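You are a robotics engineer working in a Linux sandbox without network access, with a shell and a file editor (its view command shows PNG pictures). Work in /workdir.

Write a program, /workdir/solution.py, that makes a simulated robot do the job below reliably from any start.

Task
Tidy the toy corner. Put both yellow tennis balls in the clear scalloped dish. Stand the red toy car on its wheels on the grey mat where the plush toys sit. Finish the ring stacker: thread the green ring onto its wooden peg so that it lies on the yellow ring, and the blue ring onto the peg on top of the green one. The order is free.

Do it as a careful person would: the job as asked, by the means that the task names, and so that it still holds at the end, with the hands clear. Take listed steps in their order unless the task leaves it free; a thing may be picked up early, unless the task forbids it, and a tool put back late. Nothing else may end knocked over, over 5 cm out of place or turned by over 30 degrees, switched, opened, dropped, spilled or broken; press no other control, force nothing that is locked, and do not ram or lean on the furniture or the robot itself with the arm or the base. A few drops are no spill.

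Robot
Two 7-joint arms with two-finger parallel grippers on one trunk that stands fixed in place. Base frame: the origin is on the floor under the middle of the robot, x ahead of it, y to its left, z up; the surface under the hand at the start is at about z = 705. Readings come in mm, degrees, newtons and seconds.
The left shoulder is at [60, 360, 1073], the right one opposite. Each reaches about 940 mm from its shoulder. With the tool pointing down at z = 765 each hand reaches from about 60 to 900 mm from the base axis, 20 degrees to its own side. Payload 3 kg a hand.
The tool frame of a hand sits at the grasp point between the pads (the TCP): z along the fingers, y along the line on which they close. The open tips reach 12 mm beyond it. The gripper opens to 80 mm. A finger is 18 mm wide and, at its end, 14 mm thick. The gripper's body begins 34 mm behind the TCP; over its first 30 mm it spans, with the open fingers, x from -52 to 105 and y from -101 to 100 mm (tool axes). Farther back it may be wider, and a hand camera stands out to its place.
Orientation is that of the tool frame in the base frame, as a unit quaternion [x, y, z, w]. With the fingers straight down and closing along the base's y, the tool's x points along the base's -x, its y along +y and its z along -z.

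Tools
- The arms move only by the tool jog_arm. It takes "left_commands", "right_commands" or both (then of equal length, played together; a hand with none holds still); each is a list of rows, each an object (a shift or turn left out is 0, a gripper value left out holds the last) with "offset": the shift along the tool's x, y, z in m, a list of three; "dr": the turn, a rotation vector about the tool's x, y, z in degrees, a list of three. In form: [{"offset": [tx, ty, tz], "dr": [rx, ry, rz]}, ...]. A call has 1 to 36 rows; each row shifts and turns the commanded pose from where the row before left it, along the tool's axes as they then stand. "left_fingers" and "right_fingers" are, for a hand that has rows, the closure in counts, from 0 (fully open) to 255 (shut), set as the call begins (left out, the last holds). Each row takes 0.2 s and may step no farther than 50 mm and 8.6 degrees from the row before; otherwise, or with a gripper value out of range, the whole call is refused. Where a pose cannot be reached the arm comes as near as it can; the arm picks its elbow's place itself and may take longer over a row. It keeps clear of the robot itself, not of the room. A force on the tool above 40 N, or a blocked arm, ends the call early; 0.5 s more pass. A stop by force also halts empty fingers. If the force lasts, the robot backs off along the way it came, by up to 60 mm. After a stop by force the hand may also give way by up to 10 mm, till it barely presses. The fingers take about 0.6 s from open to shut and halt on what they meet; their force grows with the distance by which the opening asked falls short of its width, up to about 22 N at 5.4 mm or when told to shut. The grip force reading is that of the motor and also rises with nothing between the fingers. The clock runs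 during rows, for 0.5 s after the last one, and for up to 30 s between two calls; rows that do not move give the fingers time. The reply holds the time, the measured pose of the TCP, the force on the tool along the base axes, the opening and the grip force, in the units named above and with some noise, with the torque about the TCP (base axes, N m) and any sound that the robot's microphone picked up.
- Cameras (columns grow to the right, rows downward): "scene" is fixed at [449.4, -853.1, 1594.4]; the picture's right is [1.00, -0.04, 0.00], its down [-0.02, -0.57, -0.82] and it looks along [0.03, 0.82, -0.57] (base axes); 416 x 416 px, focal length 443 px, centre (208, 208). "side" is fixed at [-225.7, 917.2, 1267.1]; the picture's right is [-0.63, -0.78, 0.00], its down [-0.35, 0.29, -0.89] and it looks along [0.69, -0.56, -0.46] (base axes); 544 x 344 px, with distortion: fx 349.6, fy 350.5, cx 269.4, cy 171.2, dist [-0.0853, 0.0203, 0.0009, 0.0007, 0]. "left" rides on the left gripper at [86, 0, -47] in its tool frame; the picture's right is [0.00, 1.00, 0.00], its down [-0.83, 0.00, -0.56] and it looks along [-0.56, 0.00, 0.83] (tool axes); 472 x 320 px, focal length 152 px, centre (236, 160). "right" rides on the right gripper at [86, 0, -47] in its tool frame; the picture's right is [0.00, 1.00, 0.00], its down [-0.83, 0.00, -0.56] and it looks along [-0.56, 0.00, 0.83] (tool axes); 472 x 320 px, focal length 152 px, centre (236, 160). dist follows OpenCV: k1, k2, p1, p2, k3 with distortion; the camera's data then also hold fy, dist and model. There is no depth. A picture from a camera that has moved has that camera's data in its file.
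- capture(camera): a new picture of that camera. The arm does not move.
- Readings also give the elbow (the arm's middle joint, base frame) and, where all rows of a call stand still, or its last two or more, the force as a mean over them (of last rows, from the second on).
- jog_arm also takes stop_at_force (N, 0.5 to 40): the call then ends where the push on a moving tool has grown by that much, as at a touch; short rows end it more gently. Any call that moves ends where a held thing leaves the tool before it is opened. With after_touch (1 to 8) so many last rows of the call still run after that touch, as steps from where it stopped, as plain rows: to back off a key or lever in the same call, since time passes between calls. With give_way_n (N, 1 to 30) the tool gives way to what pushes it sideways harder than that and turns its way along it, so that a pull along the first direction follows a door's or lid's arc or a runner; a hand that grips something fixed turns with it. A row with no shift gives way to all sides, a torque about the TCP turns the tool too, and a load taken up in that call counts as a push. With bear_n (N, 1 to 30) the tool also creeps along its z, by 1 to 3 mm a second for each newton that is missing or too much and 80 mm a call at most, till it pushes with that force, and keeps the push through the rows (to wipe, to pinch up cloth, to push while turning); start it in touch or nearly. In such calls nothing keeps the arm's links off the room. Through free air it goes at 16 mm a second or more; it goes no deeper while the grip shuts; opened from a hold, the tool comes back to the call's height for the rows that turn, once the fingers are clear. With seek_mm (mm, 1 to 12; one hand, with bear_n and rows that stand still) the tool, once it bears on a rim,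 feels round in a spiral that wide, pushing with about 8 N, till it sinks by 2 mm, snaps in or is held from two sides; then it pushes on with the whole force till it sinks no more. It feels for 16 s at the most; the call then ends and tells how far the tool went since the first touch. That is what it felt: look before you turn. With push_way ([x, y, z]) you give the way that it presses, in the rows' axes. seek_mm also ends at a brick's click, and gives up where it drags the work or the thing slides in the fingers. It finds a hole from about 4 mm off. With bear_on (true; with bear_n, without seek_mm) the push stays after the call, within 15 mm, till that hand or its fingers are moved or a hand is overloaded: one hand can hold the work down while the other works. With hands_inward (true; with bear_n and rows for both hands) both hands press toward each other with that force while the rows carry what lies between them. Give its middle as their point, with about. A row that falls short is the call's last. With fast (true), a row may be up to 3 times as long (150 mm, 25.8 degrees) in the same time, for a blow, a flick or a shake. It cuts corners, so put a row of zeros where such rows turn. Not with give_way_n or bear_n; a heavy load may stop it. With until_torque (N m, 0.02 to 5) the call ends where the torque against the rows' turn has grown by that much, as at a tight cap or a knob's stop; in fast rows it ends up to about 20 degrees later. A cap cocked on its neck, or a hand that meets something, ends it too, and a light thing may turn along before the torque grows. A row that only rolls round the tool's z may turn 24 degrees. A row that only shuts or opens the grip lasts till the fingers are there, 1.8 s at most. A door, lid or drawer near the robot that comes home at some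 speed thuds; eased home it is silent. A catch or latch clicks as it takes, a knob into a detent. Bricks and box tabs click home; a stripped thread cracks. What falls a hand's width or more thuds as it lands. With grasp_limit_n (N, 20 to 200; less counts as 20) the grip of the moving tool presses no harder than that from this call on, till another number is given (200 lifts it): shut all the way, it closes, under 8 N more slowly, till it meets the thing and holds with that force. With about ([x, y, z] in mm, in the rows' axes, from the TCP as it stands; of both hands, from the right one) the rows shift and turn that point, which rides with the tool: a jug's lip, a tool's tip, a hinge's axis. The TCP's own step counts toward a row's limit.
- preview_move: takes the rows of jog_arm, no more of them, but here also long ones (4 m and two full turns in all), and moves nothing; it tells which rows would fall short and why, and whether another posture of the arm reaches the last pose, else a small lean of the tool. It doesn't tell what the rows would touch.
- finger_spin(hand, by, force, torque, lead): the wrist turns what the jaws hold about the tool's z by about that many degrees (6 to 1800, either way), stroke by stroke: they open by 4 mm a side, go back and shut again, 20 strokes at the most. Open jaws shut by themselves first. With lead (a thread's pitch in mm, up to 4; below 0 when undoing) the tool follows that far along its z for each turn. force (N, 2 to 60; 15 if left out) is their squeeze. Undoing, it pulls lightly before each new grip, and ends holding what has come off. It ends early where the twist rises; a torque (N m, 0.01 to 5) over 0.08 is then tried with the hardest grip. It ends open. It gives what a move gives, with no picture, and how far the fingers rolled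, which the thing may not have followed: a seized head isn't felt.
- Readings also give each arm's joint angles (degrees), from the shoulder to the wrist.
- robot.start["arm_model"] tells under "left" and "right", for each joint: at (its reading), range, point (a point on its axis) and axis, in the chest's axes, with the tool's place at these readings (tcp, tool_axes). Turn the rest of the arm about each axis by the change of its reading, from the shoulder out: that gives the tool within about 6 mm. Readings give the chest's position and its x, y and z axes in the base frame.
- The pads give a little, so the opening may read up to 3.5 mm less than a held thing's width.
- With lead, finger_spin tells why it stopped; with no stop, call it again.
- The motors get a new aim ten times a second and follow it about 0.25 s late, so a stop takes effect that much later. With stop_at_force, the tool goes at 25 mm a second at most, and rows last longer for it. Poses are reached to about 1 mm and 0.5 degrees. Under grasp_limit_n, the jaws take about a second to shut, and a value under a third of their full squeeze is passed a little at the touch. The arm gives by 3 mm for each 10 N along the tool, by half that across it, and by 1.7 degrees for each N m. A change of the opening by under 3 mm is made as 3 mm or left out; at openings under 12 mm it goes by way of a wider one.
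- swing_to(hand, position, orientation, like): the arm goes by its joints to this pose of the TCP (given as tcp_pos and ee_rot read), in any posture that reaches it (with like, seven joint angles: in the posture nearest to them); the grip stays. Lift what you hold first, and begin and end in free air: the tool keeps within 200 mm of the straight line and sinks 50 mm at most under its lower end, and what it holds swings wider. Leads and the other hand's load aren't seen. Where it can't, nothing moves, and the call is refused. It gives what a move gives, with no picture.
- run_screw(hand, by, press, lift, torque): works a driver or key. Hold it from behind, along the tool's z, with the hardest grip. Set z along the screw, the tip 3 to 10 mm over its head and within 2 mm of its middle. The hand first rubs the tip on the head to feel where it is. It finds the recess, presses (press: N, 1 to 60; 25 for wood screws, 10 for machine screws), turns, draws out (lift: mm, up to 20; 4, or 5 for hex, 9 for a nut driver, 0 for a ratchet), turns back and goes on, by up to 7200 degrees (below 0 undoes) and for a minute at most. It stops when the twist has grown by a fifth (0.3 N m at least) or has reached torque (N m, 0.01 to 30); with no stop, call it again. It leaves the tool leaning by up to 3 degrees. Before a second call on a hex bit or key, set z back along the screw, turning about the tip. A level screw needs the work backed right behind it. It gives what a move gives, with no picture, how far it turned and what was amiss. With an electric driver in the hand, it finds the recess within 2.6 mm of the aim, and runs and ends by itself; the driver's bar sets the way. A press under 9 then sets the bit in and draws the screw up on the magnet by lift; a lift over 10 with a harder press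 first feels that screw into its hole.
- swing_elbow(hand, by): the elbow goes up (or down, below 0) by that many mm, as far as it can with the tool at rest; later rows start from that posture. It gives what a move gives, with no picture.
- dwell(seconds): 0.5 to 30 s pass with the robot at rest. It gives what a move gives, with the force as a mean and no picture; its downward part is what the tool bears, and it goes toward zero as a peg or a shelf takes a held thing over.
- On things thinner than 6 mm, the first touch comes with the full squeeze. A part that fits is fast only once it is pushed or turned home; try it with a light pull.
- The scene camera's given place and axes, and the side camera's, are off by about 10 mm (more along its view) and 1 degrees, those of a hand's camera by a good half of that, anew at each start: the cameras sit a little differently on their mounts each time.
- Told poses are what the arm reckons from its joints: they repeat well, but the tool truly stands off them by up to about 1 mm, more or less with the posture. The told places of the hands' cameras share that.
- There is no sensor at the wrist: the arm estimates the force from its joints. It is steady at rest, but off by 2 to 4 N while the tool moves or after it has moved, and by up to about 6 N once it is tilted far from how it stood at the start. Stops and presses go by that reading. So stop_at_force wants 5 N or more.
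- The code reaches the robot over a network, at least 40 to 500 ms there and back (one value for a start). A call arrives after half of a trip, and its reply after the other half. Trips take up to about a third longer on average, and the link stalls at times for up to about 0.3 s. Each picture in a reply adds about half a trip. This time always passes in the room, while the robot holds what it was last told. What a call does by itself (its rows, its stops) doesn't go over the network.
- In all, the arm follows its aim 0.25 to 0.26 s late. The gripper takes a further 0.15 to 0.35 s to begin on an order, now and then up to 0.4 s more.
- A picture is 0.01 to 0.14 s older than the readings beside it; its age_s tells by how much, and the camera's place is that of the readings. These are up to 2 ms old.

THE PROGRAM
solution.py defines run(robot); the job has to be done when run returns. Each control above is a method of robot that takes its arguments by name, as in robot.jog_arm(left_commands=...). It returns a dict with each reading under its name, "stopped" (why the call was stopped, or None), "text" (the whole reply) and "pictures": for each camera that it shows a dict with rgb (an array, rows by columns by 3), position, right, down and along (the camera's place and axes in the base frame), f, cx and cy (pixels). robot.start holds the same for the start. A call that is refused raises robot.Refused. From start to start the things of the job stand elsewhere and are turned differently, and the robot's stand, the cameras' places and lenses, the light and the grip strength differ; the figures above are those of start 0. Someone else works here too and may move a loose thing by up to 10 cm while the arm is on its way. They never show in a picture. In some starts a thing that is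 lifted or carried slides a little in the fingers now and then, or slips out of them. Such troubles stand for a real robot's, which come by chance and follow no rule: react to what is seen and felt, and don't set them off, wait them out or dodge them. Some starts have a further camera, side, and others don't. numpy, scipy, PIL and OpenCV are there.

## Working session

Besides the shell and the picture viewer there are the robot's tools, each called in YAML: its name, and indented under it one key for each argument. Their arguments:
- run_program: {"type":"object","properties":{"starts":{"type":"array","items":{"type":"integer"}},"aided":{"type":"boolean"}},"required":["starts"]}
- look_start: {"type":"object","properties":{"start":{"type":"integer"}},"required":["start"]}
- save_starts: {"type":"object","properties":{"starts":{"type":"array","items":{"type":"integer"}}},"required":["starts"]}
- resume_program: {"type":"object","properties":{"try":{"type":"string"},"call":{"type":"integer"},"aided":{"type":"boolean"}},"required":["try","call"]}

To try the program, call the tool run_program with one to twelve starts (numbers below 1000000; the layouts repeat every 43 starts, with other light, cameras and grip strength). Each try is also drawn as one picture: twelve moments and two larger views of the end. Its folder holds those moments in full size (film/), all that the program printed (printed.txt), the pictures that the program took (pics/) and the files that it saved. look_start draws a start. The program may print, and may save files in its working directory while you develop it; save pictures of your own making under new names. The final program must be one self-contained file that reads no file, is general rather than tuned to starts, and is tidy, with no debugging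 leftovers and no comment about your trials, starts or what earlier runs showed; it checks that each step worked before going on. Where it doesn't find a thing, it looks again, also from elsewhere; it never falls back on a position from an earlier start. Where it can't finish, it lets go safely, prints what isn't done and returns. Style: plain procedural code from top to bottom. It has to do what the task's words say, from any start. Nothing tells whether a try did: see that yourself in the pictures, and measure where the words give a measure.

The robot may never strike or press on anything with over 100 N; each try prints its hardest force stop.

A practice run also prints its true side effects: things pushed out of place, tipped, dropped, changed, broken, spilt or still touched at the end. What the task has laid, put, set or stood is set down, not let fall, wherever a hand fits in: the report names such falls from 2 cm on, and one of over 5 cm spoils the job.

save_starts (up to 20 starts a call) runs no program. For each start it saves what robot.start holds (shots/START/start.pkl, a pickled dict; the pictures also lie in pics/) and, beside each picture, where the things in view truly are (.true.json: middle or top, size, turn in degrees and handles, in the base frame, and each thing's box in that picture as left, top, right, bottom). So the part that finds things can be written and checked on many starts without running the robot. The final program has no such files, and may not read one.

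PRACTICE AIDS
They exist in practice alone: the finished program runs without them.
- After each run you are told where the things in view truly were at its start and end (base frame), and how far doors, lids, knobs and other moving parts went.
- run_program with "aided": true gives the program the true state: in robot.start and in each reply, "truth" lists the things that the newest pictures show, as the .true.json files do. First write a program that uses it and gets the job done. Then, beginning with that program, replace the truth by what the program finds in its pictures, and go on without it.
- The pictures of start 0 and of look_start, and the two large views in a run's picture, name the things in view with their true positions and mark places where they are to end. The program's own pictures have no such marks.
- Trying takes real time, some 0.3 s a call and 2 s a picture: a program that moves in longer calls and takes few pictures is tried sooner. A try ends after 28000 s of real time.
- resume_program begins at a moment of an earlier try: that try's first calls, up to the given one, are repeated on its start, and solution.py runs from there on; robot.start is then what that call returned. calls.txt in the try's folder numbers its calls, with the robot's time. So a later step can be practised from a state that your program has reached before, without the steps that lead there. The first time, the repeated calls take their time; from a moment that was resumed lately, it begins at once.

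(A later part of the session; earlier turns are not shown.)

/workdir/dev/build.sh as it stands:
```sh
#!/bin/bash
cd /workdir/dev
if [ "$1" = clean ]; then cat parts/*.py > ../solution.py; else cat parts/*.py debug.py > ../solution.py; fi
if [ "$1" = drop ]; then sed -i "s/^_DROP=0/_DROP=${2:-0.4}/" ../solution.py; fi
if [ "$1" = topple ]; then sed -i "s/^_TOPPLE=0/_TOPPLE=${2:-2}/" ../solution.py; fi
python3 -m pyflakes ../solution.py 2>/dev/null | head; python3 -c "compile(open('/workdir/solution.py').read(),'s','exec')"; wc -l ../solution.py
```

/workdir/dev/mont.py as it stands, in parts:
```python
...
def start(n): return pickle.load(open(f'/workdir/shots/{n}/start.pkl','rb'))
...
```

run_program:
  starts: [1,6,8,9,10,20,22,25]
  aided: true

```text
start 1: the program ran to its end; ended at 303 s after 111 calls; force stops 0; side effects: none; picture: runs/043_start1/film.png
truly, at the start (base frame, mm): tennis ball middle [491.0, 268.0, 738.0], turned 142.0 degrees; clear scalloped dish middle [525.0, -105.0, 720.0], turned -113.0 degrees; tennis ball middle [320.0, 45.0, 738.0], turned -98.0 degrees; toy car middle [771.0, -117.0, 736.0], turned 64.0 degrees; grey top top [865.0, 208.0, 705.0], turned -90.0 degrees; green stacking ring middle [290.0, -300.0, 714.0], turned -7.0 degrees; ring stacker middle [698.0, -360.0, 776.0], turned 44.0 degrees; blue stacking ring middle [543.0, -378.0, 714.0], turned 98.0 degrees; yellow stacking ring middle [698.0, -360.0, 766.0], turned 44.0 degrees; orange stacking ring middle [698.0, -360.0, 748.0], turned 44.0 degrees; red stacking ring middle [698.0, -360.0, 730.0], turned 44.0 degrees; red cube block middle [630.0, -590.0, 721.0], turned -90.0 degrees; rear wheels of the red toy car middle [755.0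, -150.0, 721.0], turned to 0.0 degrees (shut 0.0, open 360.0); blue cylinder block middle [608.0, -643.0, 724.0], turned -73.0 degrees
truly, at the end (base frame, mm): tennis ball middle [491.0, 268.0, 738.0], turned 142.0 degrees; clear scalloped dish middle [525.0, -105.0, 720.0], turned -113.0 degrees; tennis ball middle [320.0, 45.0, 738.0], turned -98.0 degrees; toy car middle [767.0, 135.0, 736.0], turned -167.0 degrees; grey top top [865.0, 208.0, 705.0], turned -90.0 degrees; green stacking ring middle [290.0, -300.0, 714.0], turned -7.0 degrees; ring stacker middle [698.0, -360.0, 776.0], turned 44.0 degrees; blue stacking ring middle [543.0, -378.0, 714.0], turned 98.0 degrees
truly, parts that move: rear wheels of the red toy car turns from 0 (shut) to 360 (open) degrees: 0 at the start, -1118.4 to 0.1 on the way, -831.8 at the end; shape sorter lid turns from 0 (shut) to 115 (open) degrees: -0 at the start, -0 to -0 on the way, -0 at the end; front wheels of the red toy car turns from 0 (shut) to 360 (open) degrees: 0 at the start, 0 to 724.1 on the way, 723.6 at the end
t66 grasp car right place True (0.2s)
t74 TOPPLE -59 at [ 799. -147.  789.]
t81 carry place None (0.4s)
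t88 plan_pick car@[ 814. -206.  736.] NONE (0.3s)
t117 grasp car right place True (1.4s)
t125 TOPPLE -59 at [ 859. -171.  789.]
t134 carry place None (0.3s)
t140 plan_pick car@[ 864. -237.  736.] NONE (0.3s)
t164 grasp car right drag False (1.4s)
t170 approach car FAILED (6.0s)
t188 forget car@[ 865. -238.  736.] (0.0s)
t188 plan_pick car@[ 888. -322.  736.] NONE (0.7s)
t198 approach car FAILED (4.5s)
t206 plan_pick car@[ 889. -325.  736.] NONE (0.3s)
t212 approach car FAILED (11.9s)
t239 grasp car right drag True (2.3s)
t274 grasp car right place True (2.4s)
end t303 pics 29 cpu 107

start 6: the program ran to its end; ended at 186 s after 78 calls; force stops 0; side effects: none; picture: runs/043_start6/film.png
truly, at the start (base frame, mm): tennis ball middle [625.0, 467.0, 738.0], turned 175.0 degrees; clear scalloped dish middle [487.0, 159.0, 720.0], turned 132.0 degrees; tennis ball middle [338.0, 554.0, 738.0], turned 109.0 degrees; toy car middle [941.0, 192.0, 736.0], turned 87.0 degrees; grey top top [865.0, 459.0, 705.0], turned -90.0 degrees; green stacking ring middle [354.0, -137.0, 714.0], turned -160.0 degrees; ring stacker middle [838.0, -49.0, 776.0], turned -128.0 degrees; blue stacking ring middle [682.0, -142.0, 714.0], turned 76.0 degrees
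truly, at the end (base frame, mm): tennis ball middle [625.0, 467.0, 738.0], turned 175.0 degrees; clear scalloped dish middle [487.0, 159.0, 720.0], turned 132.0 degrees; tennis ball middle [338.0, 554.0, 738.0], turned 109.0 degrees; toy car middle [763.0, 347.0, 736.0], turned -103.0 degrees; grey top top [865.0, 459.0, 705.0], turned -90.0 degrees; green stacking ring middle [354.0, -137.0, 714.0], turned -160.0 degrees; ring stacker middle [838.0, -49.0, 776.0], turned -128.0 degrees; blue stacking ring middle [682.0, -142.0, 714.0], turned 76.0 degrees; green hexagon block middle [608.0, -499.0, 724.0], turned -39.0 degrees
truly, parts that move: left birch drawer slides from 0 (shut) to 304 (open) mm: 0 at the start, 0 to 0 on the way, 0 at the end; shape sorter lid turns from 0 (shut) to 115 (open) degrees: -0 at the start, -0 to -0 on the way, -0 at the end; front wheels of the red toy car turns from 0 (shut) to 360 (open) degrees: -0 at the start, -536.6 to 0.4 on the way, -196.1 at the end; rear wheels of the red toy car turns from 0 (shut) to 360 (open) degrees: -0 at the start, -181.3 to 529.2 on the way, -181.3 at the end
t64 grasp car left drag True (0.3s)
t92 grasp car left place False (0.3s)
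t125 grasp car left drag True (0.3s)
t149 grasp car left place True (0.2s)
t156 TOPPLE -61 at [768. 282. 789.]
t164 carry place None (0.3s)
end t186 pics 20 cpu 47

start 8: the program ran to its end; ended at 204 s after 84 calls; force stops 0; side effects: none; picture: runs/043_start8/film.png
truly, at the start (base frame, mm): tennis ball middle [504.0, 658.0, 738.0], turned 97.0 degrees; clear scalloped dish middle [500.0, 354.0, 720.0], turned -90.0 degrees; tennis ball middle [260.0, 619.0, 738.0], turned 42.0 degrees; toy car middle [951.0, 227.0, 736.0], turned 100.0 degrees; grey top top [865.0, 558.0, 705.0], turned -90.0 degrees; green stacking ring middle [366.0, 72.0, 714.0], turned 41.0 degrees; ring stacker middle [782.0, -1.0, 776.0], turned -47.0 degrees; blue stacking ring middle [486.0, 180.0, 714.0], turned -173.0 degrees
truly, at the end (base frame, mm): tennis ball middle [504.0, 658.0, 738.0], turned 97.0 degrees; clear scalloped dish middle [500.0, 354.0, 720.0], turned -90.0 degrees; tennis ball middle [260.0, 619.0, 738.0], turned 42.0 degrees; toy car middle [807.0, 489.0, 736.0], turned 48.0 degrees; grey top top [865.0, 558.0, 705.0], turned -90.0 degrees; green stacking ring middle [366.0, 72.0, 714.0], turned 41.0 degrees; ring stacker middle [782.0, -1.0, 776.0], turned -47.0 degrees; blue stacking ring middle [486.0, 180.0, 714.0], turned -173.0 degrees; glockenspiel mallet middle [512.0, -570.0, 713.0], turned -90.0 degrees
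truly, parts that move: shape sorter lid turns from 0 (shut) to 115 (open) degrees: -0 at the start, -0 to -0 on the way, -0 at the end; rear wheels of the red toy car turns from 0 (shut) to 360 (open) degrees: 0 at the start, -105.2 to 497.8 on the way, 497.1 at the end; front wheels of the red toy car turns from 0 (shut) to 360 (open) degrees: 0 at the start, -0.2 to 1091.1 on the way, 1090.3 at the end
t63 grasp car left drag True (0.3s)
t92 grasp car left place True (0.5s)
t98 TOPPLE 58 at [776. 245. 789.]
t106 carry place None (0.2s)
t113 plan_pick car@[765. 210. 736.] NONE (0.4s)
t135 grasp car left place True (1.0s)
t139 STOP jog_arm car z95 the held thing left the tool; the commanded pose i
t139 TOPPLE -60 at [733. 235. 789.]
t149 carry place None (0.2s)
t156 plan_pick car@[765. 208. 736.] NONE (0.4s)
t177 grasp car left place True (1.1s)
end t204 pics 21 cpu 47

start 9: the program ran to its end; ended at 296 s after 123 calls; force stops 0; side effects: none; picture: runs/043_start9/film.png
truly, at the start (base frame, mm): tennis ball middle [611.0, 319.0, 738.0], turned -33.0 degrees; clear scalloped dish middle [550.0, -87.0, 720.0], turned -90.0 degrees; tennis ball middle [478.0, 170.0, 738.0], turned 44.0 degrees; toy car middle [925.0, -134.0, 736.0], turned -46.0 degrees; grey top top [915.0, 308.0, 705.0], turned -90.0 degrees; green stacking ring middle [353.0, -101.0, 714.0], turned 153.0 degrees; ring stacker middle [682.0, -289.0, 776.0], turned -13.0 degrees; blue stacking ring middle [530.0, -427.0, 714.0], turned -90.0 degrees; yellow stacking ring middle [682.0, -289.0, 766.0], turned -13.0 degrees; orange stacking ring middle [682.0, -289.0, 748.0], turned -13.0 degrees; red stacking ring middle [682.0, -289.0, 730.0], turned -13.0 degrees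; red cube block middle [680.0, -490.0, 721.0], turned -90.0 degrees; blue cylinder block middle [658.0, -543.0, 724.0], turned -73.0 degrees; shape sorter lid middle [813.0, -565.0, 794.0], turned to -0.0 degrees (shut 0.0, open 115.0); rear wheels of the red toy car middle [900.0, -108.0, 721.0], turned to -0.0 degrees (shut 0.0, open 360.0); front wheels of the red toy car middle [950.0, -160.0, 721.0], turned to -0.0 degrees (shut 0.0, open 360.0)
truly, at the end (base frame, mm): tennis ball middle [611.0, 319.0, 738.0], turned -33.0 degrees; clear scalloped dish middle [550.0, -87.0, 720.0], turned -90.0 degrees; tennis ball middle [478.0, 170.0, 738.0], turned 44.0 degrees; toy car middle [855.0, 235.0, 736.0], turned 18.0 degrees; grey top top [915.0, 308.0, 705.0], turned -90.0 degrees; green stacking ring middle [353.0, -101.0, 714.0], turned 153.0 degrees; ring stacker middle [682.0, -289.0, 776.0], turned -13.0 degrees; blue stacking ring middle [530.0, -427.0, 714.0], turned -90.0 degrees
truly, parts that move: shape sorter lid turns from 0 (shut) to 115 (open) degrees: -0 at the start, -0 to -0 on the way, -0 at the end; rear wheels of the red toy car turns from 0 (shut) to 360 (open) degrees: -0 at the start, -761.8 to 0.2 on the way, -759.1 at the end; front wheels of the red toy car turns from 0 (shut) to 360 (open) degrees: -0 at the start, -413.1 to -0 on the way, -249.2 at the end
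t66 grasp car right drag True (0.3s)
t99 grasp car left place True (0.3s)
t106 TOPPLE -59 at [833. -31. 789.]
t110 carry place None (0.5s)
t115 plan_pick car@[820. -48. 736.] NONE (0.4s)
t137 grasp car left place True (1.3s)
t144 TOPPLE -58 at [810. -99. 789.]
t152 carry place None (0.3s)
t159 plan_pick car@[ 813. -182.  736.] NONE (0.3s)
t198 grasp car right drag True (1.0s)
t231 grasp car right shift True (1.7s)
t273 grasp car left place True (1.2s)
end t296 pics 27 cpu 74

start 10: the program ran to its end; ended at 293 s after 116 calls; force stops 0; side effects: none; picture: runs/043_start10/film.png
truly, at the start (base frame, mm): tennis ball middle [581.0, 607.0, 738.0], turned 41.0 degrees; clear scalloped dish middle [550.0, 367.0, 720.0], turned -90.0 degrees; tennis ball middle [402.0, 593.0, 738.0], turned -92.0 degrees; toy car middle [916.0, 232.0, 736.0], turned -131.0 degrees; grey top top [915.0, 509.0, 705.0], turned -90.0 degrees; green stacking ring middle [372.0, 76.0, 714.0], turned -71.0 degrees; ring stacker middle [686.0, 56.0, 776.0], turned 85.0 degrees; blue stacking ring middle [565.0, -49.0, 714.0], turned -8.0 degrees; yellow stacking ring middle [686.0, 56.0, 766.0], turned 85.0 degrees; orange stacking ring middle [686.0, 56.0, 748.0], turned 85.0 degrees
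truly, at the end (base frame, mm): tennis ball middle [581.0, 607.0, 738.0], turned 41.0 degrees; clear scalloped dish middle [550.0, 367.0, 720.0], turned -90.0 degrees; tennis ball middle [402.0, 593.0, 738.0], turned -92.0 degrees; toy car middle [859.0, 433.0, 736.0], turned -42.0 degrees; grey top top [915.0, 509.0, 705.0], turned -90.0 degrees; green stacking ring middle [372.0, 76.0, 714.0], turned -71.0 degrees; ring stacker middle [686.0, 56.0, 776.0], turned 85.0 degrees; blue stacking ring middle [565.0, -49.0, 714.0], turned -8.0 degrees
truly, parts that move: left birch drawer slides from 0 (shut) to 304 (open) mm: 0 at the start, 0 to 0 on the way, 0 at the end; shape sorter lid turns from 0 (shut) to 115 (open) degrees: -0 at the start, -0 to -0 on the way, -0 at the end; front wheels of the red toy car turns from 0 (shut) to 360 (open) degrees: -0 at the start, -0.3 to 686.4 on the way, 256.5 at the end; rear wheels of the red toy car turns from 0 (shut) to 360 (open) degrees: -0 at the start, -427.7 to 296.4 on the way, -242.1 at the end
t68 grasp car left drag True (0.2s)
t98 grasp car left place True (0.3s)
t103 STOP jog_arm car z174 the held thing left the tool; the commanded pose i
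t103 TOPPLE 59 at [786. 244. 789.]
t112 carry place None (0.2s)
t148 grasp car left drag True (2.5s)
t187 grasp car left roll True (3.8s)
t231 grasp car left roll False (3.7s)
LAID, roll seen 0 False
t263 grasp car left place True (1.6s)
end t293 pics 27 cpu 77

start 20: the program ran to its end; ended at 271 s after 107 calls; force stops 0; side effects: none; picture: runs/043_start20/film.png
truly, at the start (base frame, mm): tennis ball middle [641.0, 257.0, 738.0], turned -173.0 degrees; clear scalloped dish middle [613.0, 21.0, 720.0], turned 16.0 degrees; tennis ball middle [385.0, 255.0, 738.0], turned 35.0 degrees; toy car middle [890.0, -249.0, 736.0], turned -90.0 degrees; grey top top [915.0, 308.0, 705.0], turned -90.0 degrees; green stacking ring middle [424.0, -247.0, 714.0], turned 9.0 degrees; ring stacker middle [723.0, -291.0, 776.0], turned -12.0 degrees; blue stacking ring middle [581.0, -291.0, 714.0], turned -102.0 degrees; yellow stacking ring middle [723.0, -291.0, 766.0], turned -12.0 degrees; orange stacking ring middle [723.0, -291.0, 748.0], turned -12.0 degrees; red stacking ring middle [723.0, -291.0, 730.0], turned -12.0 degrees; red cube block middle [680.0, -490.0, 721.0], turned -90.0 degrees; blue cylinder block middle [658.0, -543.0, 724.0], turned -73.0 degrees; shape sorter lid middle [813.0, -565.0, 794.0], turned to -0.0 degrees (shut 0.0, open 115.0); yellow triangle block middle [685.0, -593.0, 724.0], turned -56.0 degrees; front wheels of the red toy car middle [890.0, -285.0, 721.0], turned to 0.0 degrees (shut 0.0, open 360.0)
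truly, at the end (base frame, mm): tennis ball middle [641.0, 257.0, 738.0], turned -173.0 degrees; clear scalloped dish middle [613.0, 21.0, 720.0], turned 16.0 degrees; tennis ball middle [385.0, 255.0, 738.0], turned 35.0 degrees; toy car middle [857.0, 235.0, 736.0], turned 25.0 degrees; grey top top [915.0, 308.0, 705.0], turned -90.0 degrees; green stacking ring middle [424.0, -247.0, 714.0], turned 9.0 degrees; ring stacker middle [723.0, -291.0, 776.0], turned -12.0 degrees; blue stacking ring middle [581.0, -291.0, 714.0], turned -102.0 degrees
truly, parts that move: shape sorter lid turns from 0 (shut) to 115 (open) degrees: -0 at the start, -0 to -0 on the way, -0 at the end; front wheels of the red toy car turns from 0 (shut) to 360 (open) degrees: 0 at the start, 0 to 476.8 on the way, 476.1 at the end; rear wheels of the red toy car turns from 0 (shut) to 360 (open) degrees: 0 at the start, -937 to 0 on the way, -933 at the end
t66 grasp car right shift True (0.4s)
t73 TOPPLE 58 at [ 840. -190.  789.]
t80 carry shift None (0.5s)
t87 plan_pick car@[ 932. -201.  736.] NONE (0.3s)
t111 grasp car right drag True (1.0s)
t147 grasp car right shift True (1.6s)
t154 TOPPLE 58 at [ 802. -117.  789.]
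t161 carry shift None (0.3s)
t168 plan_pick car@[ 799. -143.  736.] NONE (0.3s)
t192 grasp car right shift True (1.4s)
t238 grasp car left place True (1.1s)
end t271 pics 25 cpu 78

start 22: the program ran to its end; ended at 257 s after 94 calls; force stops 0; side effects: none; picture: runs/043_start22/film.png
truly, at the start (base frame, mm): tennis ball middle [583.0, 201.0, 738.0], turned 13.0 degrees; clear scalloped dish middle [566.0, -28.0, 720.0], turned 3.0 degrees; tennis ball middle [340.0, 274.0, 738.0], turned 144.0 degrees; toy car middle [790.0, -23.0, 736.0], turned -157.0 degrees; grey top top [915.0, 208.0, 705.0], turned -90.0 degrees; green stacking ring middle [408.0, -386.0, 714.0], turned -108.0 degrees; ring stacker middle [854.0, -316.0, 776.0], turned -146.0 degrees; blue stacking ring middle [656.0, -403.0, 714.0], turned -45.0 degrees; front wheels of the red toy car middle [757.0, -37.0, 721.0], turned to -0.0 degrees (shut 0.0, open 360.0); rear wheels of the red toy car middle [823.0, -9.0, 721.0], turned to -0.0 degrees (shut 0.0, open 360.0)
truly, at the end (base frame, mm): tennis ball middle [583.0, 201.0, 738.0], turned 13.0 degrees; clear scalloped dish middle [566.0, -28.0, 720.0], turned 3.0 degrees; tennis ball middle [340.0, 274.0, 738.0], turned 144.0 degrees; toy car middle [806.0, 90.0, 736.0], turned -168.0 degrees; grey top top [915.0, 208.0, 705.0], turned -90.0 degrees; green stacking ring middle [408.0, -386.0, 714.0], turned -108.0 degrees; ring stacker middle [854.0, -316.0, 776.0], turned -146.0 degrees; blue stacking ring middle [656.0, -403.0, 714.0], turned -45.0 degrees
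truly, parts that move: front wheels of the red toy car turns from 0 (shut) to 360 (open) degrees: -0 at the start, -0.4 to 821.6 on the way, 821.1 at the end; rear wheels of the red toy car turns from 0 (shut) to 360 (open) degrees: -0 at the start, -777.9 to -0 on the way, -775.5 at the end; left birch drawer slides from 0 (shut) to 304 (open) mm: 0 at the start, 0 to 0 on the way, 0 at the end; shape sorter lid turns from 0 (shut) to 115 (open) degrees: -0 at the start, -0 to -0 on the way, -0 at the end; top grey drawer slides from 0 (shut) to 296 (open) mm: 0 at the start, 0 to 0 on the way, 0 at the end
t65 grasp car left place True (0.3s)
t72 TOPPLE -56 at [824. -11. 789.]
t80 carry place None (0.3s)
t88 plan_pick car@[883. -16. 736.] NONE (0.3s)
t127 grasp car right drag True (1.2s)
t161 grasp car right place True (2.1s)
t168 TOPPLE 57 at [ 748. -152.  789.]
t177 carry place None (0.2s)
t184 plan_pick car@[ 830. -142.  736.] NONE (0.3s)
t212 grasp car right place True (2.0s)
end t257 pics 21 cpu 65

start 25: the program ran to its end; ended at 361 s after 126 calls; force stops 0; side effects: none; picture: runs/043_start25/film.png
truly, at the start (base frame, mm): tennis ball middle [591.0, 355.0, 738.0], turned 44.0 degrees; clear scalloped dish middle [550.0, 137.0, 720.0], turned -90.0 degrees; tennis ball middle [393.0, 356.0, 738.0], turned -88.0 degrees; toy car middle [894.0, -17.0, 736.0], turned -59.0 degrees; grey top top [915.0, 309.0, 705.0], turned -90.0 degrees; green stacking ring middle [362.0, -218.0, 714.0], turned 14.0 degrees; ring stacker middle [694.0, -204.0, 776.0], turned -35.0 degrees; blue stacking ring middle [550.0, -290.0, 714.0], turned -140.0 degrees; yellow stacking ring middle [694.0, -204.0, 766.0], turned -35.0 degrees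; orange stacking ring middle [694.0, -204.0, 748.0], turned -35.0 degrees; red stacking ring middle [694.0, -204.0, 730.0], turned -35.0 degrees
truly, at the end (base frame, mm): tennis ball middle [591.0, 355.0, 738.0], turned 44.0 degrees; clear scalloped dish middle [550.0, 137.0, 720.0], turned -90.0 degrees; tennis ball middle [393.0, 356.0, 738.0], turned -88.0 degrees; toy car middle [856.0, 235.0, 736.0], turned -137.0 degrees; grey top top [915.0, 309.0, 705.0], turned -90.0 degrees; green stacking ring middle [362.0, -218.0, 714.0], turned 14.0 degrees; ring stacker middle [694.0, -204.0, 776.0], turned -35.0 degrees; blue stacking ring middle [550.0, -290.0, 714.0], turned -140.0 degrees
truly, parts that move: shape sorter lid turns from 0 (shut) to 115 (open) degrees: -0 at the start, -0 to -0 on the way, -0 at the end; rear wheels of the red toy car turns from 0 (shut) to 360 (open) degrees: -0 at the start, -1256.6 to 0.2 on the way, -1245.5 at the end; front wheels of the red toy car turns from 0 (shut) to 360 (open) degrees: -0 at the start, -0 to 437.2 on the way, 437.2 at the end
t75 grasp car right drag True (0.3s)
t114 grasp car left place True (0.3s)
t122 TOPPLE 58 at [679. -30. 789.]
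t130 carry place None (0.4s)
t137 plan_pick car@[773. -24. 736.] NONE (0.4s)
t181 grasp car right drag True (1.2s)
t220 grasp car left place True (1.4s)
t228 TOPPLE 57 at [624. -64. 789.]
t237 carry place None (0.4s)
t244 plan_pick car@[712. -98. 736.] NONE (0.3s)
t288 grasp car right drag True (2.0s)
t328 grasp car left place True (1.7s)
end t360 pics 27 cpu 87
```

```bash
cd /workdir; grep -n -B14 -A16 "grasp car right drag False" runs/043_start1/log.txt | cut -c1-210; echo; grep -n -B10 -A6 "grasp car left place False" runs/043_start6/log.txt | cut -c1-210
```

```text
68-  #55 t140 dwell r   p [ 829.2 -169.5 1010.3] q [20, 34, -7, 91, -19, 23, -146]  F [-0.7, 1.2, -1.5] w 79.8  
69- #56 look 12 right ca(q1.00 d379)[-1.7 -0.8]y-1 r0
70-      moved toy car [816.0, -205.0, 736.0] -> [866.0, -236.0, 736.0]
71-t140 plan_pick car@[ 864. -237.  736.] NONE (0.3s)
72-t140 plan_pick car@[ 864. -237.  736.] right drag c18.3 head 15 lean 21 -> [ 750. -175.  736.] (1.9s)
73-  #57 t148 swing_to r   p [ 803.7 -216.   872.6] q [8, 42, 3, 93, 0, 24, -185] dq 1 F [1.9, -0.7, -0.6] w 79.8  
74- #58 look 13 right ma(q0.62 d372)@[661. -16. 705.] ca(q0.99 d224)[-0.9 -2.7]y-0 r0
75-t148 plan_pick car@[ 865. -239.  736.] right drag c18.1 head 16 lean 21 -> [ 780. -190.  736.] (2.8s)
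76-  #59 t154 jog_arm r 1  p [ 804.4 -217.9  872.5] q [8, 42, 3, 94, 0, 23, -185]  F [0.7, -1.9, 1.2] w 79.8  
77-  #60 t156 jog_arm r 1 80 p [ 804.3 -217.8  871.6] q [8, 42, 3, 93, 0, 23, -185]  F [1.0, -2.2, 0.5] w 55.0  
78-  #61 t160 jog_arm r 20  p [ 803.9 -218.   773.2] q [7, 54, 4, 89, -2, 16, -185]  F [1.1, 0.4, 0.8] w 55.0  
79- #62 look 14 right ca?(q0.90 d179)[-2.2  5.8]y0 r0
80-      moved toy car [866.0, -236.0, 736.0] -> [890.0, -323.0, 736.0]
81-  #63 t164 jog_arm r 7  p [ 804.8 -218.8  872.5] q [7, 43, 4, 93, -2, 24, -185]  F [-0.1, 0.3, 1.1] w 55.0  
82:t164 grasp car right drag False (1.4s)
83-t164 plan_pick car@[ 865. -238.  736.] right drag c23.5 head 16 lean 30 -> [ 780. -190.  736.] (2.7s)
84-  #64 t168 jog_arm r 1 0 p [ 804.8 -218.6  872.5] q [7, 42, 4, 93, -2, 24, -184]  F [0.7, -0.7, 1.0] w 79.8  
85-  #65 t170 swing_to r   p [ 797.7 -219.3  869.1] q [6, 41, 5, 101, -2, 8, -185] dq 1 F [0.3, -1.4, -0.1] w 79.8  
86- #66 look 15 right ma(q0.61 d369)@[661. -16. 705.] ca?(q0.87 d259)[-2.3  0.4]y-1 r0
87-t170 approach car FAILED (6.0s)
88-  #67 t175 swing_to r   p [ 819.3 -238.   888.2] q [19, 42, -10, 98, 0, 7, -167] dq 1 F [-0.2, -0.3, 0.0] w 79.8  
89- #68 look 16 right ca?(q0.96 d265)[-2.2  0.6]y-0 r0
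90-  #69 t182 swing_to r   p [ 828.6 -256.8  896.5] q [14, 43, -6, 89, -1, 26, -116] dq 2 F [0.2, -0.1, -0.7] w 79.8  
91-  #70 t184 swing_to r   p [ 823.8 -271.9  913.3] q [11, 44, -5, 81, 3, 44, -68] dq 1 F [0.8, 0.5, -0.2] w 79.8  
92-  #71 t186 swing_to r   p [ 807.9 -285.   941.8] q [7, 44, -3, 71, 5, 64, -18] dq 0 F [0.5, -0.4, -0.2] w 79.8  
93-  #72 t188 swing_to r   p [ 780.6 -297.8  980.3] q [4, 45, -1, 63, 7, 82, 31] dq 0 F [0.7, -0.4, -0.3] w 79.8  
94- #73 look 17 right st(q0.86 d326)[-1.6 -0.1] bl(q0.91 d407)[-1.9 -0.7] ca?(q1.00 d370)[-2.2  0.6]y-0 r0
95-t188 forget car@[ 865. -238.  736.] (0.0s)
96-t188 check_on car False (8.3s)
97-t188 plan_pick car@[ 888. -322.  736.] NONE (0.7s)
98-  #74 t194 swing_to r   p [ 813.3 -326.2  961. ] q [5, 43, -1, 71, -7, 65, -18] dq 2 F [0.8, 0.0, -0.1] w 79.8  

43-  #35 t77 jog_arm l 1 0 p [752.  244.8 863.9] q [55, 62, -52, 84, 8, 58, -82]  F [0.9, -1.1, -1.3] w 80.1  
44-  #36 t80 swing_to l   p [ 885.9  263.  1107. ] q [28, 37, -27, 81, -13, 24, -115] dq 3 F [-2.5, 2.4, 0.5] w 80.1  
45-  #37 t83 swing_to l   p [766.  308.6 890.1] q [-4, 34, 5, 113, -23, -2, -163] dq 4 F [1.3, 0.2, 0.3] w 80.1  
46- #38 look 11 left ma(q0.62 d332)@[660. 236. 705.] st(q0.67 d429)[-1.4 -0.3] ca(q1.00 d259)[ 1.4 -1.3]y1 r0
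47-t83 plan_pick car@[797. 307. 736.] left place c0.7 head -6 lean 35 -> [805. 386. 736.] (0.6s)
48-  #39 t85 jog_arm l 1  p [765.9 311.3 889.7] q [-5, 34, 6, 113, -23, -2, -164]  F [0.1, 0.0, 0.7] w 80.1  
49-  #40 t89 jog_arm l 20  p [765.4 309.4 789. ] q [2, 48, -2, 108, -24, -12, -160]  F [-0.3, 1.8, 0.9] w 80.1  
50- #41 look 12 left ca(q0.98 d217)[-6.7  0.3]y-0 r0
51-      moved toy car [796.0, 308.0, 736.0] -> [945.0, 273.0, 736.0]
52-  #42 t92 jog_arm l 7  p [766.1 309.4 889.5] q [-6, 34, 7, 113, -24, -2, -164]  F [0.5, 1.2, -1.1] w 80.1  
53:t92 grasp car left place False (0.3s)
54-t92 plan_pick car@[938. 273. 736.] left shift c40.2 head 17 lean 49 -> [765. 320. 736.] (1.3s)
55-  #43 t96 swing_to l   p [848.2 136.4 925.2] q [14, 46, -1, 86, -37, 8, -129] dq 1 F [-1.8, 1.3, -0.4] w 80.1  
56-  #44 t97 swing_to l   p [ 900.1  262.8 1013.9] q [14, 43, -10, 78, -43, 18, -118] dq 1 F [-2.4, -0.4, 0.5] w 80.1  
57- #45 look 13 left ca(q0.97 d389)[-2.7 -0.5]y-0 r0
58-t97 plan_pick car@[942. 273. 736.] left drag c65.1 head 3 lean 30 -> [780. 275. 736.] (2.7s)
59-  #46 t103 swing_to l   p [ 917.5  319.2 1291.8] q [-2, 34, 6, 65, -24, 22, -146] dq 1 F [-1.3, -0.3, -1.8] w 80.1  
```

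```bash
cd /workdir/dev; cp -r parts /tmp/parts_v7; ./build.sh; cat >> ../solution.py <<'E'

_run2=run
def run(robot):
    robot.start['pictures'].pop('side',None); _run2(robot)
E
```

```text
1753 ../solution.py
```

run_program:
  starts: [92,98,100,3,17,28,31,36,40,42]
  aided: true

```text
start 92: the program ran to its end; ended at 297 s after 133 calls; force stops 0; side effects: none; picture: runs/044_start92/film.png
truly, at the start (base frame, mm): tennis ball middle [625.0, 467.0, 738.0], turned 175.0 degrees; clear scalloped dish middle [487.0, 159.0, 720.0], turned 132.0 degrees; tennis ball middle [338.0, 554.0, 738.0], turned 109.0 degrees; toy car middle [941.0, 192.0, 736.0], turned 87.0 degrees; grey top top [865.0, 459.0, 705.0], turned -90.0 degrees; green stacking ring middle [354.0, -137.0, 714.0], turned -160.0 degrees; ring stacker middle [838.0, -49.0, 776.0], turned -128.0 degrees; blue stacking ring middle [682.0, -142.0, 714.0], turned 76.0 degrees; yellow stacking ring middle [838.0, -49.0, 766.0], turned -128.0 degrees; orange stacking ring middle [838.0, -49.0, 748.0], turned -128.0 degrees; red cube block middle [630.0, -340.0, 721.0], turned -90.0 degrees; red stacking ring middle [838.0, -49.0, 730.0], turned -128.0 degrees; blue cylinder block middle [608.0, -393.0, 724.0], turned -73.0 degrees; shape sorter lid middle [763.0, -415.0, 794.0], turned to -0.0 degrees (shut 0.0, open 115.0)
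truly, at the end (base frame, mm): tennis ball middle [487.0, 191.0, 742.0], turned 175.0 degrees; clear scalloped dish middle [487.0, 159.0, 720.0], turned 132.0 degrees; tennis ball middle [510.0, 116.0, 742.0], turned 65.0 degrees; toy car middle [807.0, 386.0, 736.0], turned -177.0 degrees; grey top top [865.0, 459.0, 705.0], turned -90.0 degrees; green stacking ring middle [839.0, -49.0, 784.0], turned -135.0 degrees; ring stacker middle [838.0, -49.0, 776.0], turned -128.0 degrees; blue stacking ring middle [839.0, -50.0, 802.0], turned 92.0 degrees; green hexagon block middle [608.0, -499.0, 724.0], turned -39.0 degrees
truly, parts that move: shape sorter lid turns from 0 (shut) to 115 (open) degrees: -0 at the start, -0 to -0 on the way, -0 at the end; front wheels of the red toy car turns from 0 (shut) to 360 (open) degrees: -0 at the start, -4.2 to 0.7 on the way, -4.2 at the end; rear wheels of the red toy car turns from 0 (shut) to 360 (open) degrees: -0 at the start, -0 to 298 on the way, 294.7 at the end; music box drum turns from 0 (shut) to 360 (open) degrees: 0 at the start, 0 to 0 on the way, 0 at the end
end t297 pics 37 cpu 64

start 98: the program ran to its end; ended at 294 s after 117 calls; force stops 0; side effects: none; picture: runs/044_start98/film.png
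truly, at the start (base frame, mm): tennis ball middle [606.0, 323.0, 738.0], turned -71.0 degrees; clear scalloped dish middle [600.0, 118.0, 720.0], turned -90.0 degrees; tennis ball middle [468.0, 352.0, 738.0], turned 69.0 degrees; toy car middle [804.0, -6.0, 736.0], turned 129.0 degrees; grey top top [965.0, 259.0, 705.0], turned -90.0 degrees; green stacking ring middle [366.0, -100.0, 714.0], turned -60.0 degrees; ring stacker middle [760.0, -318.0, 776.0], turned -93.0 degrees; blue stacking ring middle [753.0, -144.0, 714.0], turned 126.0 degrees; yellow stacking ring middle [760.0, -318.0, 766.0], turned -94.0 degrees; orange stacking ring middle [760.0, -318.0, 748.0], turned -94.0 degrees; red stacking ring middle [760.0, -318.0, 730.0], turned -93.0 degrees
truly, at the end (base frame, mm): tennis ball middle [597.0, 156.0, 742.0], turned -71.0 degrees; clear scalloped dish middle [600.0, 118.0, 720.0], turned -90.0 degrees; tennis ball middle [562.0, 83.0, 742.0], turned 98.0 degrees; toy car middle [898.0, 186.0, 736.0], turned 129.0 degrees; grey top top [965.0, 259.0, 705.0], turned -90.0 degrees; green stacking ring middle [760.0, -318.0, 784.0], turned -53.0 degrees; ring stacker middle [760.0, -318.0, 776.0], turned -94.0 degrees; blue stacking ring middle [761.0, -319.0, 802.0], turned 126.0 degrees
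truly, parts that move: shape sorter lid turns from 0 (shut) to 115 (open) degrees: -0 at the start, -0 to -0 on the way, -0 at the end; front wheels of the red toy car turns from 0 (shut) to 360 (open) degrees: -0 at the start, -1.7 to 1.1 on the way, -1.7 at the end; rear wheels of the red toy car turns from 0 (shut) to 360 (open) degrees: -0 at the start, -2 to 0.6 on the way, -2 at the end
t103 grasp green right place False (0.1s)
end t294 pics 34 cpu 62

start 100: the program ran to its end; ended at 290 s after 134 calls; force stops 0; side effects: none; picture: runs/044_start100/film.png
truly, at the start (base frame, mm): tennis ball middle [489.0, 321.0, 738.0], turned -140.0 degrees; clear scalloped dish middle [641.0, -109.0, 720.0], turned -171.0 degrees; tennis ball middle [393.0, -57.0, 738.0], turned 52.0 degrees; toy car middle [790.0, -398.0, 736.0], turned 68.0 degrees; grey top top [865.0, 209.0, 705.0], turned -90.0 degrees; green stacking ring middle [377.0, -361.0, 714.0], turned -126.0 degrees; ring stacker middle [647.0, -401.0, 776.0], turned 89.0 degrees; blue stacking ring middle [518.0, -348.0, 714.0], turned -80.0 degrees; yellow stacking ring middle [647.0, -401.0, 766.0], turned 89.0 degrees; orange stacking ring middle [647.0, -401.0, 748.0], turned 89.0 degrees; red stacking ring middle [647.0, -401.0, 730.0], turned 89.0 degrees
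truly, at the end (base frame, mm): tennis ball middle [679.0, -69.0, 742.0], turned -34.0 degrees; clear scalloped dish middle [641.0, -109.0, 720.0], turned -171.0 degrees; tennis ball middle [605.0, -102.0, 742.0], turned 52.0 degrees; toy car middle [765.0, 136.0, 736.0], turned -162.0 degrees; grey top top [865.0, 209.0, 705.0], turned -90.0 degrees; green stacking ring middle [648.0, -399.0, 784.0], turned -144.0 degrees; ring stacker middle [647.0, -401.0, 776.0], turned 89.0 degrees; blue stacking ring middle [647.0, -401.0, 802.0], turned -79.0 degrees; yellow stacking ring middle [647.0, -401.0, 766.0], turned 89.0 degrees
truly, parts that move: rear wheels of the red toy car turns from 0 (shut) to 360 (open) degrees: 0 at the start, -0.2 to 2.3 on the way, 2.3 at the end; shape sorter lid turns from 0 (shut) to 115 (open) degrees: -0 at the start, -0 to -0 on the way, -0 at the end; front wheels of the red toy car turns from 0 (shut) to 360 (open) degrees: 0 at the start, -0.2 to 1.3 on the way, 1.3 at the end; left birch drawer slides from 0 (shut) to 304 (open) mm: 0 at the start, 0 to 0 on the way, 0 at the end; top grey drawer slides from 0 (shut) to 296 (open) mm: 0 at the start, 0 to 0 on the way, 0 at the end; middle grey drawer slides from 0 (shut) to 296 (open) mm: 0 at the start, 0 to 0 on the way, 0 at the end
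t113 STOP jog_arm green z27 the held thing left the tool; the commanded pose i
t113 carry place None (1.2s)
end t290 pics 37 cpu 70

start 3: the program ran to its end; ended at 259 s after 124 calls; force stops 0; side effects: none; picture: runs/044_start3/film.png
truly, at the start (base frame, mm): tennis ball middle [582.0, 672.0, 738.0], turned -165.0 degrees; clear scalloped dish middle [500.0, 407.0, 720.0], turned -90.0 degrees; tennis ball middle [351.0, 622.0, 738.0], turned 130.0 degrees; toy car middle [920.0, 219.0, 736.0], turned -152.0 degrees; grey top top [865.0, 559.0, 705.0], turned -90.0 degrees; green stacking ring middle [344.0, 170.0, 714.0], turned -96.0 degrees; ring stacker middle [675.0, -18.0, 776.0], turned 143.0 degrees; blue stacking ring middle [500.0, 109.0, 714.0], turned -138.0 degrees; yellow stacking ring middle [675.0, -18.0, 766.0], turned 143.0 degrees; orange stacking ring middle [675.0, -18.0, 748.0], turned 143.0 degrees; red stacking ring middle [675.0, -18.0, 730.0], turned 143.0 degrees
truly, at the end (base frame, mm): tennis ball middle [540.0, 365.0, 742.0], turned -152.0 degrees; clear scalloped dish middle [500.0, 407.0, 720.0], turned -90.0 degrees; tennis ball middle [463.0, 413.0, 742.0], turned 129.0 degrees; toy car middle [808.0, 485.0, 736.0], turned -125.0 degrees; grey top top [865.0, 559.0, 705.0], turned -90.0 degrees; green stacking ring middle [675.0, -19.0, 784.0], turned -108.0 degrees; ring stacker middle [675.0, -18.0, 776.0], turned 143.0 degrees; blue stacking ring middle [676.0, -17.0, 802.0], turned -153.0 degrees; glockenspiel mallet middle [512.0, -570.0, 713.0], turned -90.0 degrees
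truly, parts that move: left birch drawer slides from 0 (shut) to 304 (open) mm: 0 at the start, 0 to 0 on the way, 0 at the end; shape sorter lid turns from 0 (shut) to 115 (open) degrees: -0 at the start, -0 to -0 on the way, -0 at the end; front wheels of the red toy car turns from 0 (shut) to 360 (open) degrees: 0 at the start, -0.7 to 1.6 on the way, 1.6 at the end; rear wheels of the red toy car turns from 0 (shut) to 360 (open) degrees: 0 at the start, 0 to 3.6 on the way, 3.5 at the end
t94 STOP jog_arm green z27 the held thing left the tool; the commanded pose i
t94 carry place None (1.2s)
end t259 pics 39 cpu 63

start 17: the program ran to its end; ended at 293 s after 132 calls; force stops 0; side effects: none; picture: runs/044_start17/film.png
truly, at the start (base frame, mm): tennis ball middle [518.0, 361.0, 738.0], turned 16.0 degrees; clear scalloped dish middle [550.0, 186.0, 720.0], turned -90.0 degrees; tennis ball middle [329.0, 380.0, 738.0], turned -65.0 degrees; toy car middle [879.0, 49.0, 736.0], turned -118.0 degrees; grey top top [915.0, 308.0, 705.0], turned -90.0 degrees; green stacking ring middle [416.0, -188.0, 714.0], turned -56.0 degrees; ring stacker middle [566.0, -139.0, 776.0], turned 22.0 degrees; blue stacking ring middle [657.0, -274.0, 714.0], turned -115.0 degrees; yellow stacking ring middle [566.0, -139.0, 766.0], turned 22.0 degrees; orange stacking ring middle [566.0, -139.0, 748.0], turned 22.0 degrees; red stacking ring middle [566.0, -139.0, 730.0], turned 22.0 degrees; front wheels of the red toy car middle [862.0, 17.0, 721.0], turned to -0.0 degrees (shut 0.0, open 360.0)
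truly, at the end (base frame, mm): tennis ball middle [569.0, 144.0, 742.0], turned 17.0 degrees; clear scalloped dish middle [550.0, 186.0, 720.0], turned -90.0 degrees; tennis ball middle [520.0, 212.0, 742.0], turned -65.0 degrees; toy car middle [856.0, 234.0, 736.0], turned -22.0 degrees; grey top top [915.0, 308.0, 705.0], turned -90.0 degrees; green stacking ring middle [566.0, -138.0, 784.0], turned -56.0 degrees; ring stacker middle [566.0, -139.0, 776.0], turned 22.0 degrees; blue stacking ring middle [566.0, -139.0, 802.0], turned -115.0 degrees
truly, parts that move: front wheels of the red toy car turns from 0 (shut) to 360 (open) degrees: -0 at the start, -3.4 to 0.2 on the way, -3.4 at the end; shape sorter lid turns from 0 (shut) to 115 (open) degrees: -0 at the start, -0 to -0 on the way, -0 at the end; left birch drawer slides from 0 (shut) to 304 (open) mm: 0 at the start, 0 to 0 on the way, 0 at the end; rear wheels of the red toy car turns from 0 (shut) to 360 (open) degrees: -0 at the start, -175.4 to 2.8 on the way, -175.4 at the end; top grey drawer slides from 0 (shut) to 296 (open) mm: 0 at the start, 0 to 0 on the way, 0 at the end; middle grey drawer slides from 0 (shut) to 296 (open) mm: 0 at the start, 0 to 0 on the way, 0 at the end
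end t293 pics 36 cpu 57

start 28: the program ran to its end; ended at 250 s after 120 calls; force stops 0; side effects: none; picture: runs/044_start28/film.png
truly, at the start (base frame, mm): tennis ball middle [637.0, 666.0, 738.0], turned -17.0 degrees; clear scalloped dish middle [556.0, 363.0, 720.0], turned -170.0 degrees; tennis ball middle [265.0, 700.0, 738.0], turned 94.0 degrees; toy car middle [904.0, 200.0, 736.0], turned -44.0 degrees; grey top top [865.0, 659.0, 705.0], turned -90.0 degrees; green stacking ring middle [383.0, 105.0, 714.0], turned -179.0 degrees; ring stacker middle [659.0, 94.0, 776.0], turned 6.0 degrees; blue stacking ring middle [491.0, 48.0, 714.0], turned -151.0 degrees; yellow stacking ring middle [659.0, 94.0, 766.0], turned 6.0 degrees; orange stacking ring middle [659.0, 94.0, 748.0], turned 6.0 degrees; red stacking ring middle [659.0, 94.0, 730.0], turned 6.0 degrees; red cube block middle [630.0, -140.0, 721.0], turned -90.0 degrees; blue cylinder block middle [608.0, -193.0, 724.0], turned -73.0 degrees; yellow triangle block middle [635.0, -243.0, 724.0], turned -56.0 degrees; shape sorter lid middle [763.0, -215.0, 794.0], turned to -0.0 degrees (shut 0.0, open 115.0)
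truly, at the end (base frame, mm): tennis ball middle [599.0, 373.0, 742.0], turned -17.0 degrees; clear scalloped dish middle [556.0, 363.0, 720.0], turned -170.0 degrees; tennis ball middle [516.0, 360.0, 742.0], turned 94.0 degrees; toy car middle [816.0, 585.0, 736.0], turned -44.0 degrees; grey top top [865.0, 659.0, 705.0], turned -90.0 degrees; green stacking ring middle [660.0, 94.0, 784.0], turned -179.0 degrees; ring stacker middle [659.0, 94.0, 776.0], turned 6.0 degrees; blue stacking ring middle [658.0, 94.0, 802.0], turned -139.0 degrees; glockenspiel mallet middle [512.0, -470.0, 713.0], turned -90.0 degrees; toy glockenspiel middle [600.0, -470.0, 718.0], turned -90.0 degrees
truly, parts that move: shape sorter lid turns from 0 (shut) to 115 (open) degrees: -0 at the start, -0 to -0 on the way, -0 at the end; rear wheels of the red toy car turns from 0 (shut) to 360 (open) degrees: 0 at the start, -0.1 to 1.3 on the way, 1.3 at the end; front wheels of the red toy car turns from 0 (shut) to 360 (open) degrees: 0 at the start, -0.3 to 1.5 on the way, 1.5 at the end; top grey drawer slides from 0 (shut) to 296 (open) mm: 0 at the start, 0 to 0 on the way, 0 at the end; middle grey drawer slides from 0 (shut) to 296 (open) mm: 0 at the start, 0 to 0 on the way, 0 at the end
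end t250 pics 34 cpu 55

start 31: the program ran to its end; ended at 315 s after 141 calls; force stops 0; side effects: none; picture: runs/044_start31/film.png
truly, at the start (base frame, mm): tennis ball middle [708.0, 298.0, 738.0], turned 114.0 degrees; clear scalloped dish middle [562.0, 86.0, 720.0], turned 82.0 degrees; tennis ball middle [381.0, 343.0, 738.0], turned 104.0 degrees; toy car middle [866.0, 37.0, 736.0], turned -143.0 degrees; grey top top [915.0, 409.0, 705.0], turned -90.0 degrees; green stacking ring middle [317.0, 33.0, 714.0], turned 143.0 degrees; ring stacker middle [761.0, -185.0, 776.0], turned 166.0 degrees; blue stacking ring middle [633.0, -202.0, 714.0], turned -142.0 degrees; yellow stacking ring middle [761.0, -185.0, 766.0], turned 166.0 degrees; orange stacking ring middle [761.0, -185.0, 748.0], turned 166.0 degrees; red stacking ring middle [761.0, -185.0, 730.0], turned 166.0 degrees; front wheels of the red toy car middle [837.0, 15.0, 721.0], turned to -0.0 degrees (shut 0.0, open 360.0); red cube block middle [680.0, -390.0, 721.0], turned -90.0 degrees
truly, at the end (base frame, mm): tennis ball middle [596.0, 49.0, 742.0], turned 114.0 degrees; clear scalloped dish middle [562.0, 86.0, 720.0], turned 82.0 degrees; tennis ball middle [532.0, 109.0, 742.0], turned 104.0 degrees; toy car middle [866.0, 349.0, 736.0], turned 169.0 degrees; grey top top [915.0, 409.0, 705.0], turned -90.0 degrees; green stacking ring middle [761.0, -185.0, 784.0], turned -164.0 degrees; ring stacker middle [761.0, -185.0, 776.0], turned 166.0 degrees; blue stacking ring middle [761.0, -185.0, 802.0], turned -142.0 degrees
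truly, parts that move: front wheels of the red toy car turns from 0 (shut) to 360 (open) degrees: -0 at the start, -354.3 to -0 on the way, -353.8 at the end; shape sorter lid turns from 0 (shut) to 115 (open) degrees: -0 at the start, -0 to -0 on the way, -0 at the end; rear wheels of the red toy car turns from 0 (shut) to 360 (open) degrees: -0 at the start, -176.6 to 172.1 on the way, -175.1 at the end
t96 grasp car left place False (0.3s)
end t315 pics 39 cpu 72

start 36: the program ran to its end; ended at 286 s after 130 calls; force stops 0; side effects: none; picture: runs/044_start36/film.png
truly, at the start (base frame, mm): tennis ball middle [614.0, 551.0, 738.0], turned -37.0 degrees; clear scalloped dish middle [500.0, 333.0, 720.0], turned -90.0 degrees; tennis ball middle [310.0, 563.0, 738.0], turned 62.0 degrees; toy car middle [941.0, 197.0, 736.0], turned 18.0 degrees; grey top top [865.0, 458.0, 705.0], turned -90.0 degrees; green stacking ring middle [295.0, -43.0, 714.0], turned -70.0 degrees; ring stacker middle [837.0, 44.0, 776.0], turned -162.0 degrees; blue stacking ring middle [548.0, -77.0, 714.0], turned -1.0 degrees
truly, at the end (base frame, mm): tennis ball middle [540.0, 288.0, 742.0], turned -4.0 degrees; clear scalloped dish middle [500.0, 333.0, 720.0], turned -90.0 degrees; tennis ball middle [469.0, 330.0, 742.0], turned 63.0 degrees; toy car middle [806.0, 385.0, 736.0], turned 3.0 degrees; grey top top [865.0, 458.0, 705.0], turned -90.0 degrees; green stacking ring middle [835.0, 44.0, 784.0], turned 59.0 degrees; ring stacker middle [837.0, 44.0, 776.0], turned -162.0 degrees; blue stacking ring middle [836.0, 44.0, 802.0], turned -1.0 degrees; green hexagon block middle [608.0, -499.0, 724.0], turned -39.0 degrees
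truly, parts that move: shape sorter lid turns from 0 (shut) to 115 (open) degrees: -0 at the start, -0 to -0 on the way, -0 at the end; rear wheels of the red toy car turns from 0 (shut) to 360 (open) degrees: -0 at the start, -368.3 to 2.1 on the way, -365.3 at the end; front wheels of the red toy car turns from 0 (shut) to 360 (open) degrees: -0 at the start, -0 to 6 on the way, 2.7 at the end
end t286 pics 38 cpu 66

start 40: the program ran to its end; ended at 345 s after 139 calls; force stops 0; side effects: none; picture: runs/044_start40/film.png
truly, at the start (base frame, mm): tennis ball middle [600.0, 324.0, 738.0], turned 119.0 degrees; clear scalloped dish middle [588.0, -56.0, 720.0], turned -165.0 degrees; tennis ball middle [399.0, 228.0, 738.0], turned 63.0 degrees; toy car middle [852.0, -100.0, 736.0], turned 167.0 degrees; grey top top [965.0, 208.0, 705.0], turned -90.0 degrees; green stacking ring middle [483.0, -247.0, 714.0], turned -176.0 degrees; ring stacker middle [744.0, -338.0, 776.0], turned 117.0 degrees; blue stacking ring middle [597.0, -388.0, 714.0], turned -166.0 degrees; yellow stacking ring middle [744.0, -338.0, 766.0], turned 117.0 degrees; orange stacking ring middle [744.0, -338.0, 748.0], turned 117.0 degrees; red stacking ring middle [744.0, -338.0, 730.0], turned 117.0 degrees
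truly, at the end (base frame, mm): tennis ball middle [607.0, -91.0, 742.0], turned 136.0 degrees; clear scalloped dish middle [588.0, -56.0, 720.0], turned -165.0 degrees; tennis ball middle [568.0, -22.0, 742.0], turned 63.0 degrees; toy car middle [905.0, 210.0, 736.0], turned 179.0 degrees; grey top top [965.0, 208.0, 705.0], turned -90.0 degrees; green stacking ring middle [745.0, -337.0, 784.0], turned 172.0 degrees; ring stacker middle [744.0, -338.0, 776.0], turned 117.0 degrees; blue stacking ring middle [744.0, -338.0, 802.0], turned -166.0 degrees
truly, parts that move: shape sorter lid turns from 0 (shut) to 115 (open) degrees: -0 at the start, -0 to -0 on the way, -0 at the end; front wheels of the red toy car turns from 0 (shut) to 360 (open) degrees: -0 at the start, -2.5 to 0.2 on the way, -2.5 at the end; rear wheels of the red toy car turns from 0 (shut) to 360 (open) degrees: -0 at the start, -5.3 to 0.2 on the way, -5.3 at the end
end t344 pics 38 cpu 67

start 42: the program ran to its end; ended at 327 s after 129 calls; force stops 0; side effects: none; picture: runs/044_start42/film.png
truly, at the start (base frame, mm): tennis ball middle [706.0, 145.0, 738.0], turned 28.0 degrees; clear scalloped dish middle [651.0, -54.0, 720.0], turned -85.0 degrees; tennis ball middle [432.0, 178.0, 738.0], turned 163.0 degrees; toy car middle [747.0, -260.0, 736.0], turned 163.0 degrees; grey top top [915.0, 208.0, 705.0], turned -90.0 degrees; green stacking ring middle [382.0, -226.0, 714.0], turned 121.0 degrees; ring stacker middle [918.0, -309.0, 776.0], turned -51.0 degrees; blue stacking ring middle [624.0, -300.0, 714.0], turned 68.0 degrees; front wheels of the red toy car middle [712.0, -250.0, 721.0], turned to -0.0 degrees (shut 0.0, open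 360.0); rear wheels of the red toy car middle [782.0, -271.0, 721.0], turned to -0.0 degrees (shut 0.0, open 360.0); red cube block middle [680.0, -590.0, 721.0], turned -90.0 degrees; blue cylinder block middle [658.0, -643.0, 724.0], turned -73.0 degrees; left birch drawer middle [431.0, -306.0, 591.0], slid to 0.0 (shut 0.0, open 304.0)
truly, at the end (base frame, mm): tennis ball middle [694.0, -69.0, 742.0], turned 36.0 degrees; clear scalloped dish middle [651.0, -54.0, 720.0], turned -85.0 degrees; tennis ball middle [616.0, -35.0, 742.0], turned 163.0 degrees; toy car middle [806.0, 92.0, 736.0], turned -171.0 degrees; grey top top [915.0, 208.0, 705.0], turned -90.0 degrees; green stacking ring middle [918.0, -308.0, 784.0], turned 149.0 degrees; ring stacker middle [918.0, -309.0, 776.0], turned -51.0 degrees; blue stacking ring middle [919.0, -308.0, 802.0], turned 104.0 degrees
truly, parts that move: front wheels of the red toy car turns from 0 (shut) to 360 (open) degrees: -0 at the start, -0 to 1.3 on the way, 0.2 at the end; rear wheels of the red toy car turns from 0 (shut) to 360 (open) degrees: -0 at the start, -89.2 to -0 on the way, -89.2 at the end; left birch drawer slides from 0 (shut) to 304 (open) mm: 0 at the start, 0 to 0 on the way, 0 at the end; shape sorter lid turns from 0 (shut) to 115 (open) degrees: -0 at the start, -0 to -0 on the way, -0 at the end; top grey drawer slides from 0 (shut) to 296 (open) mm: 0 at the start, 0 to 0 on the way, 0 at the end
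end t326 pics 37 cpu 75
```

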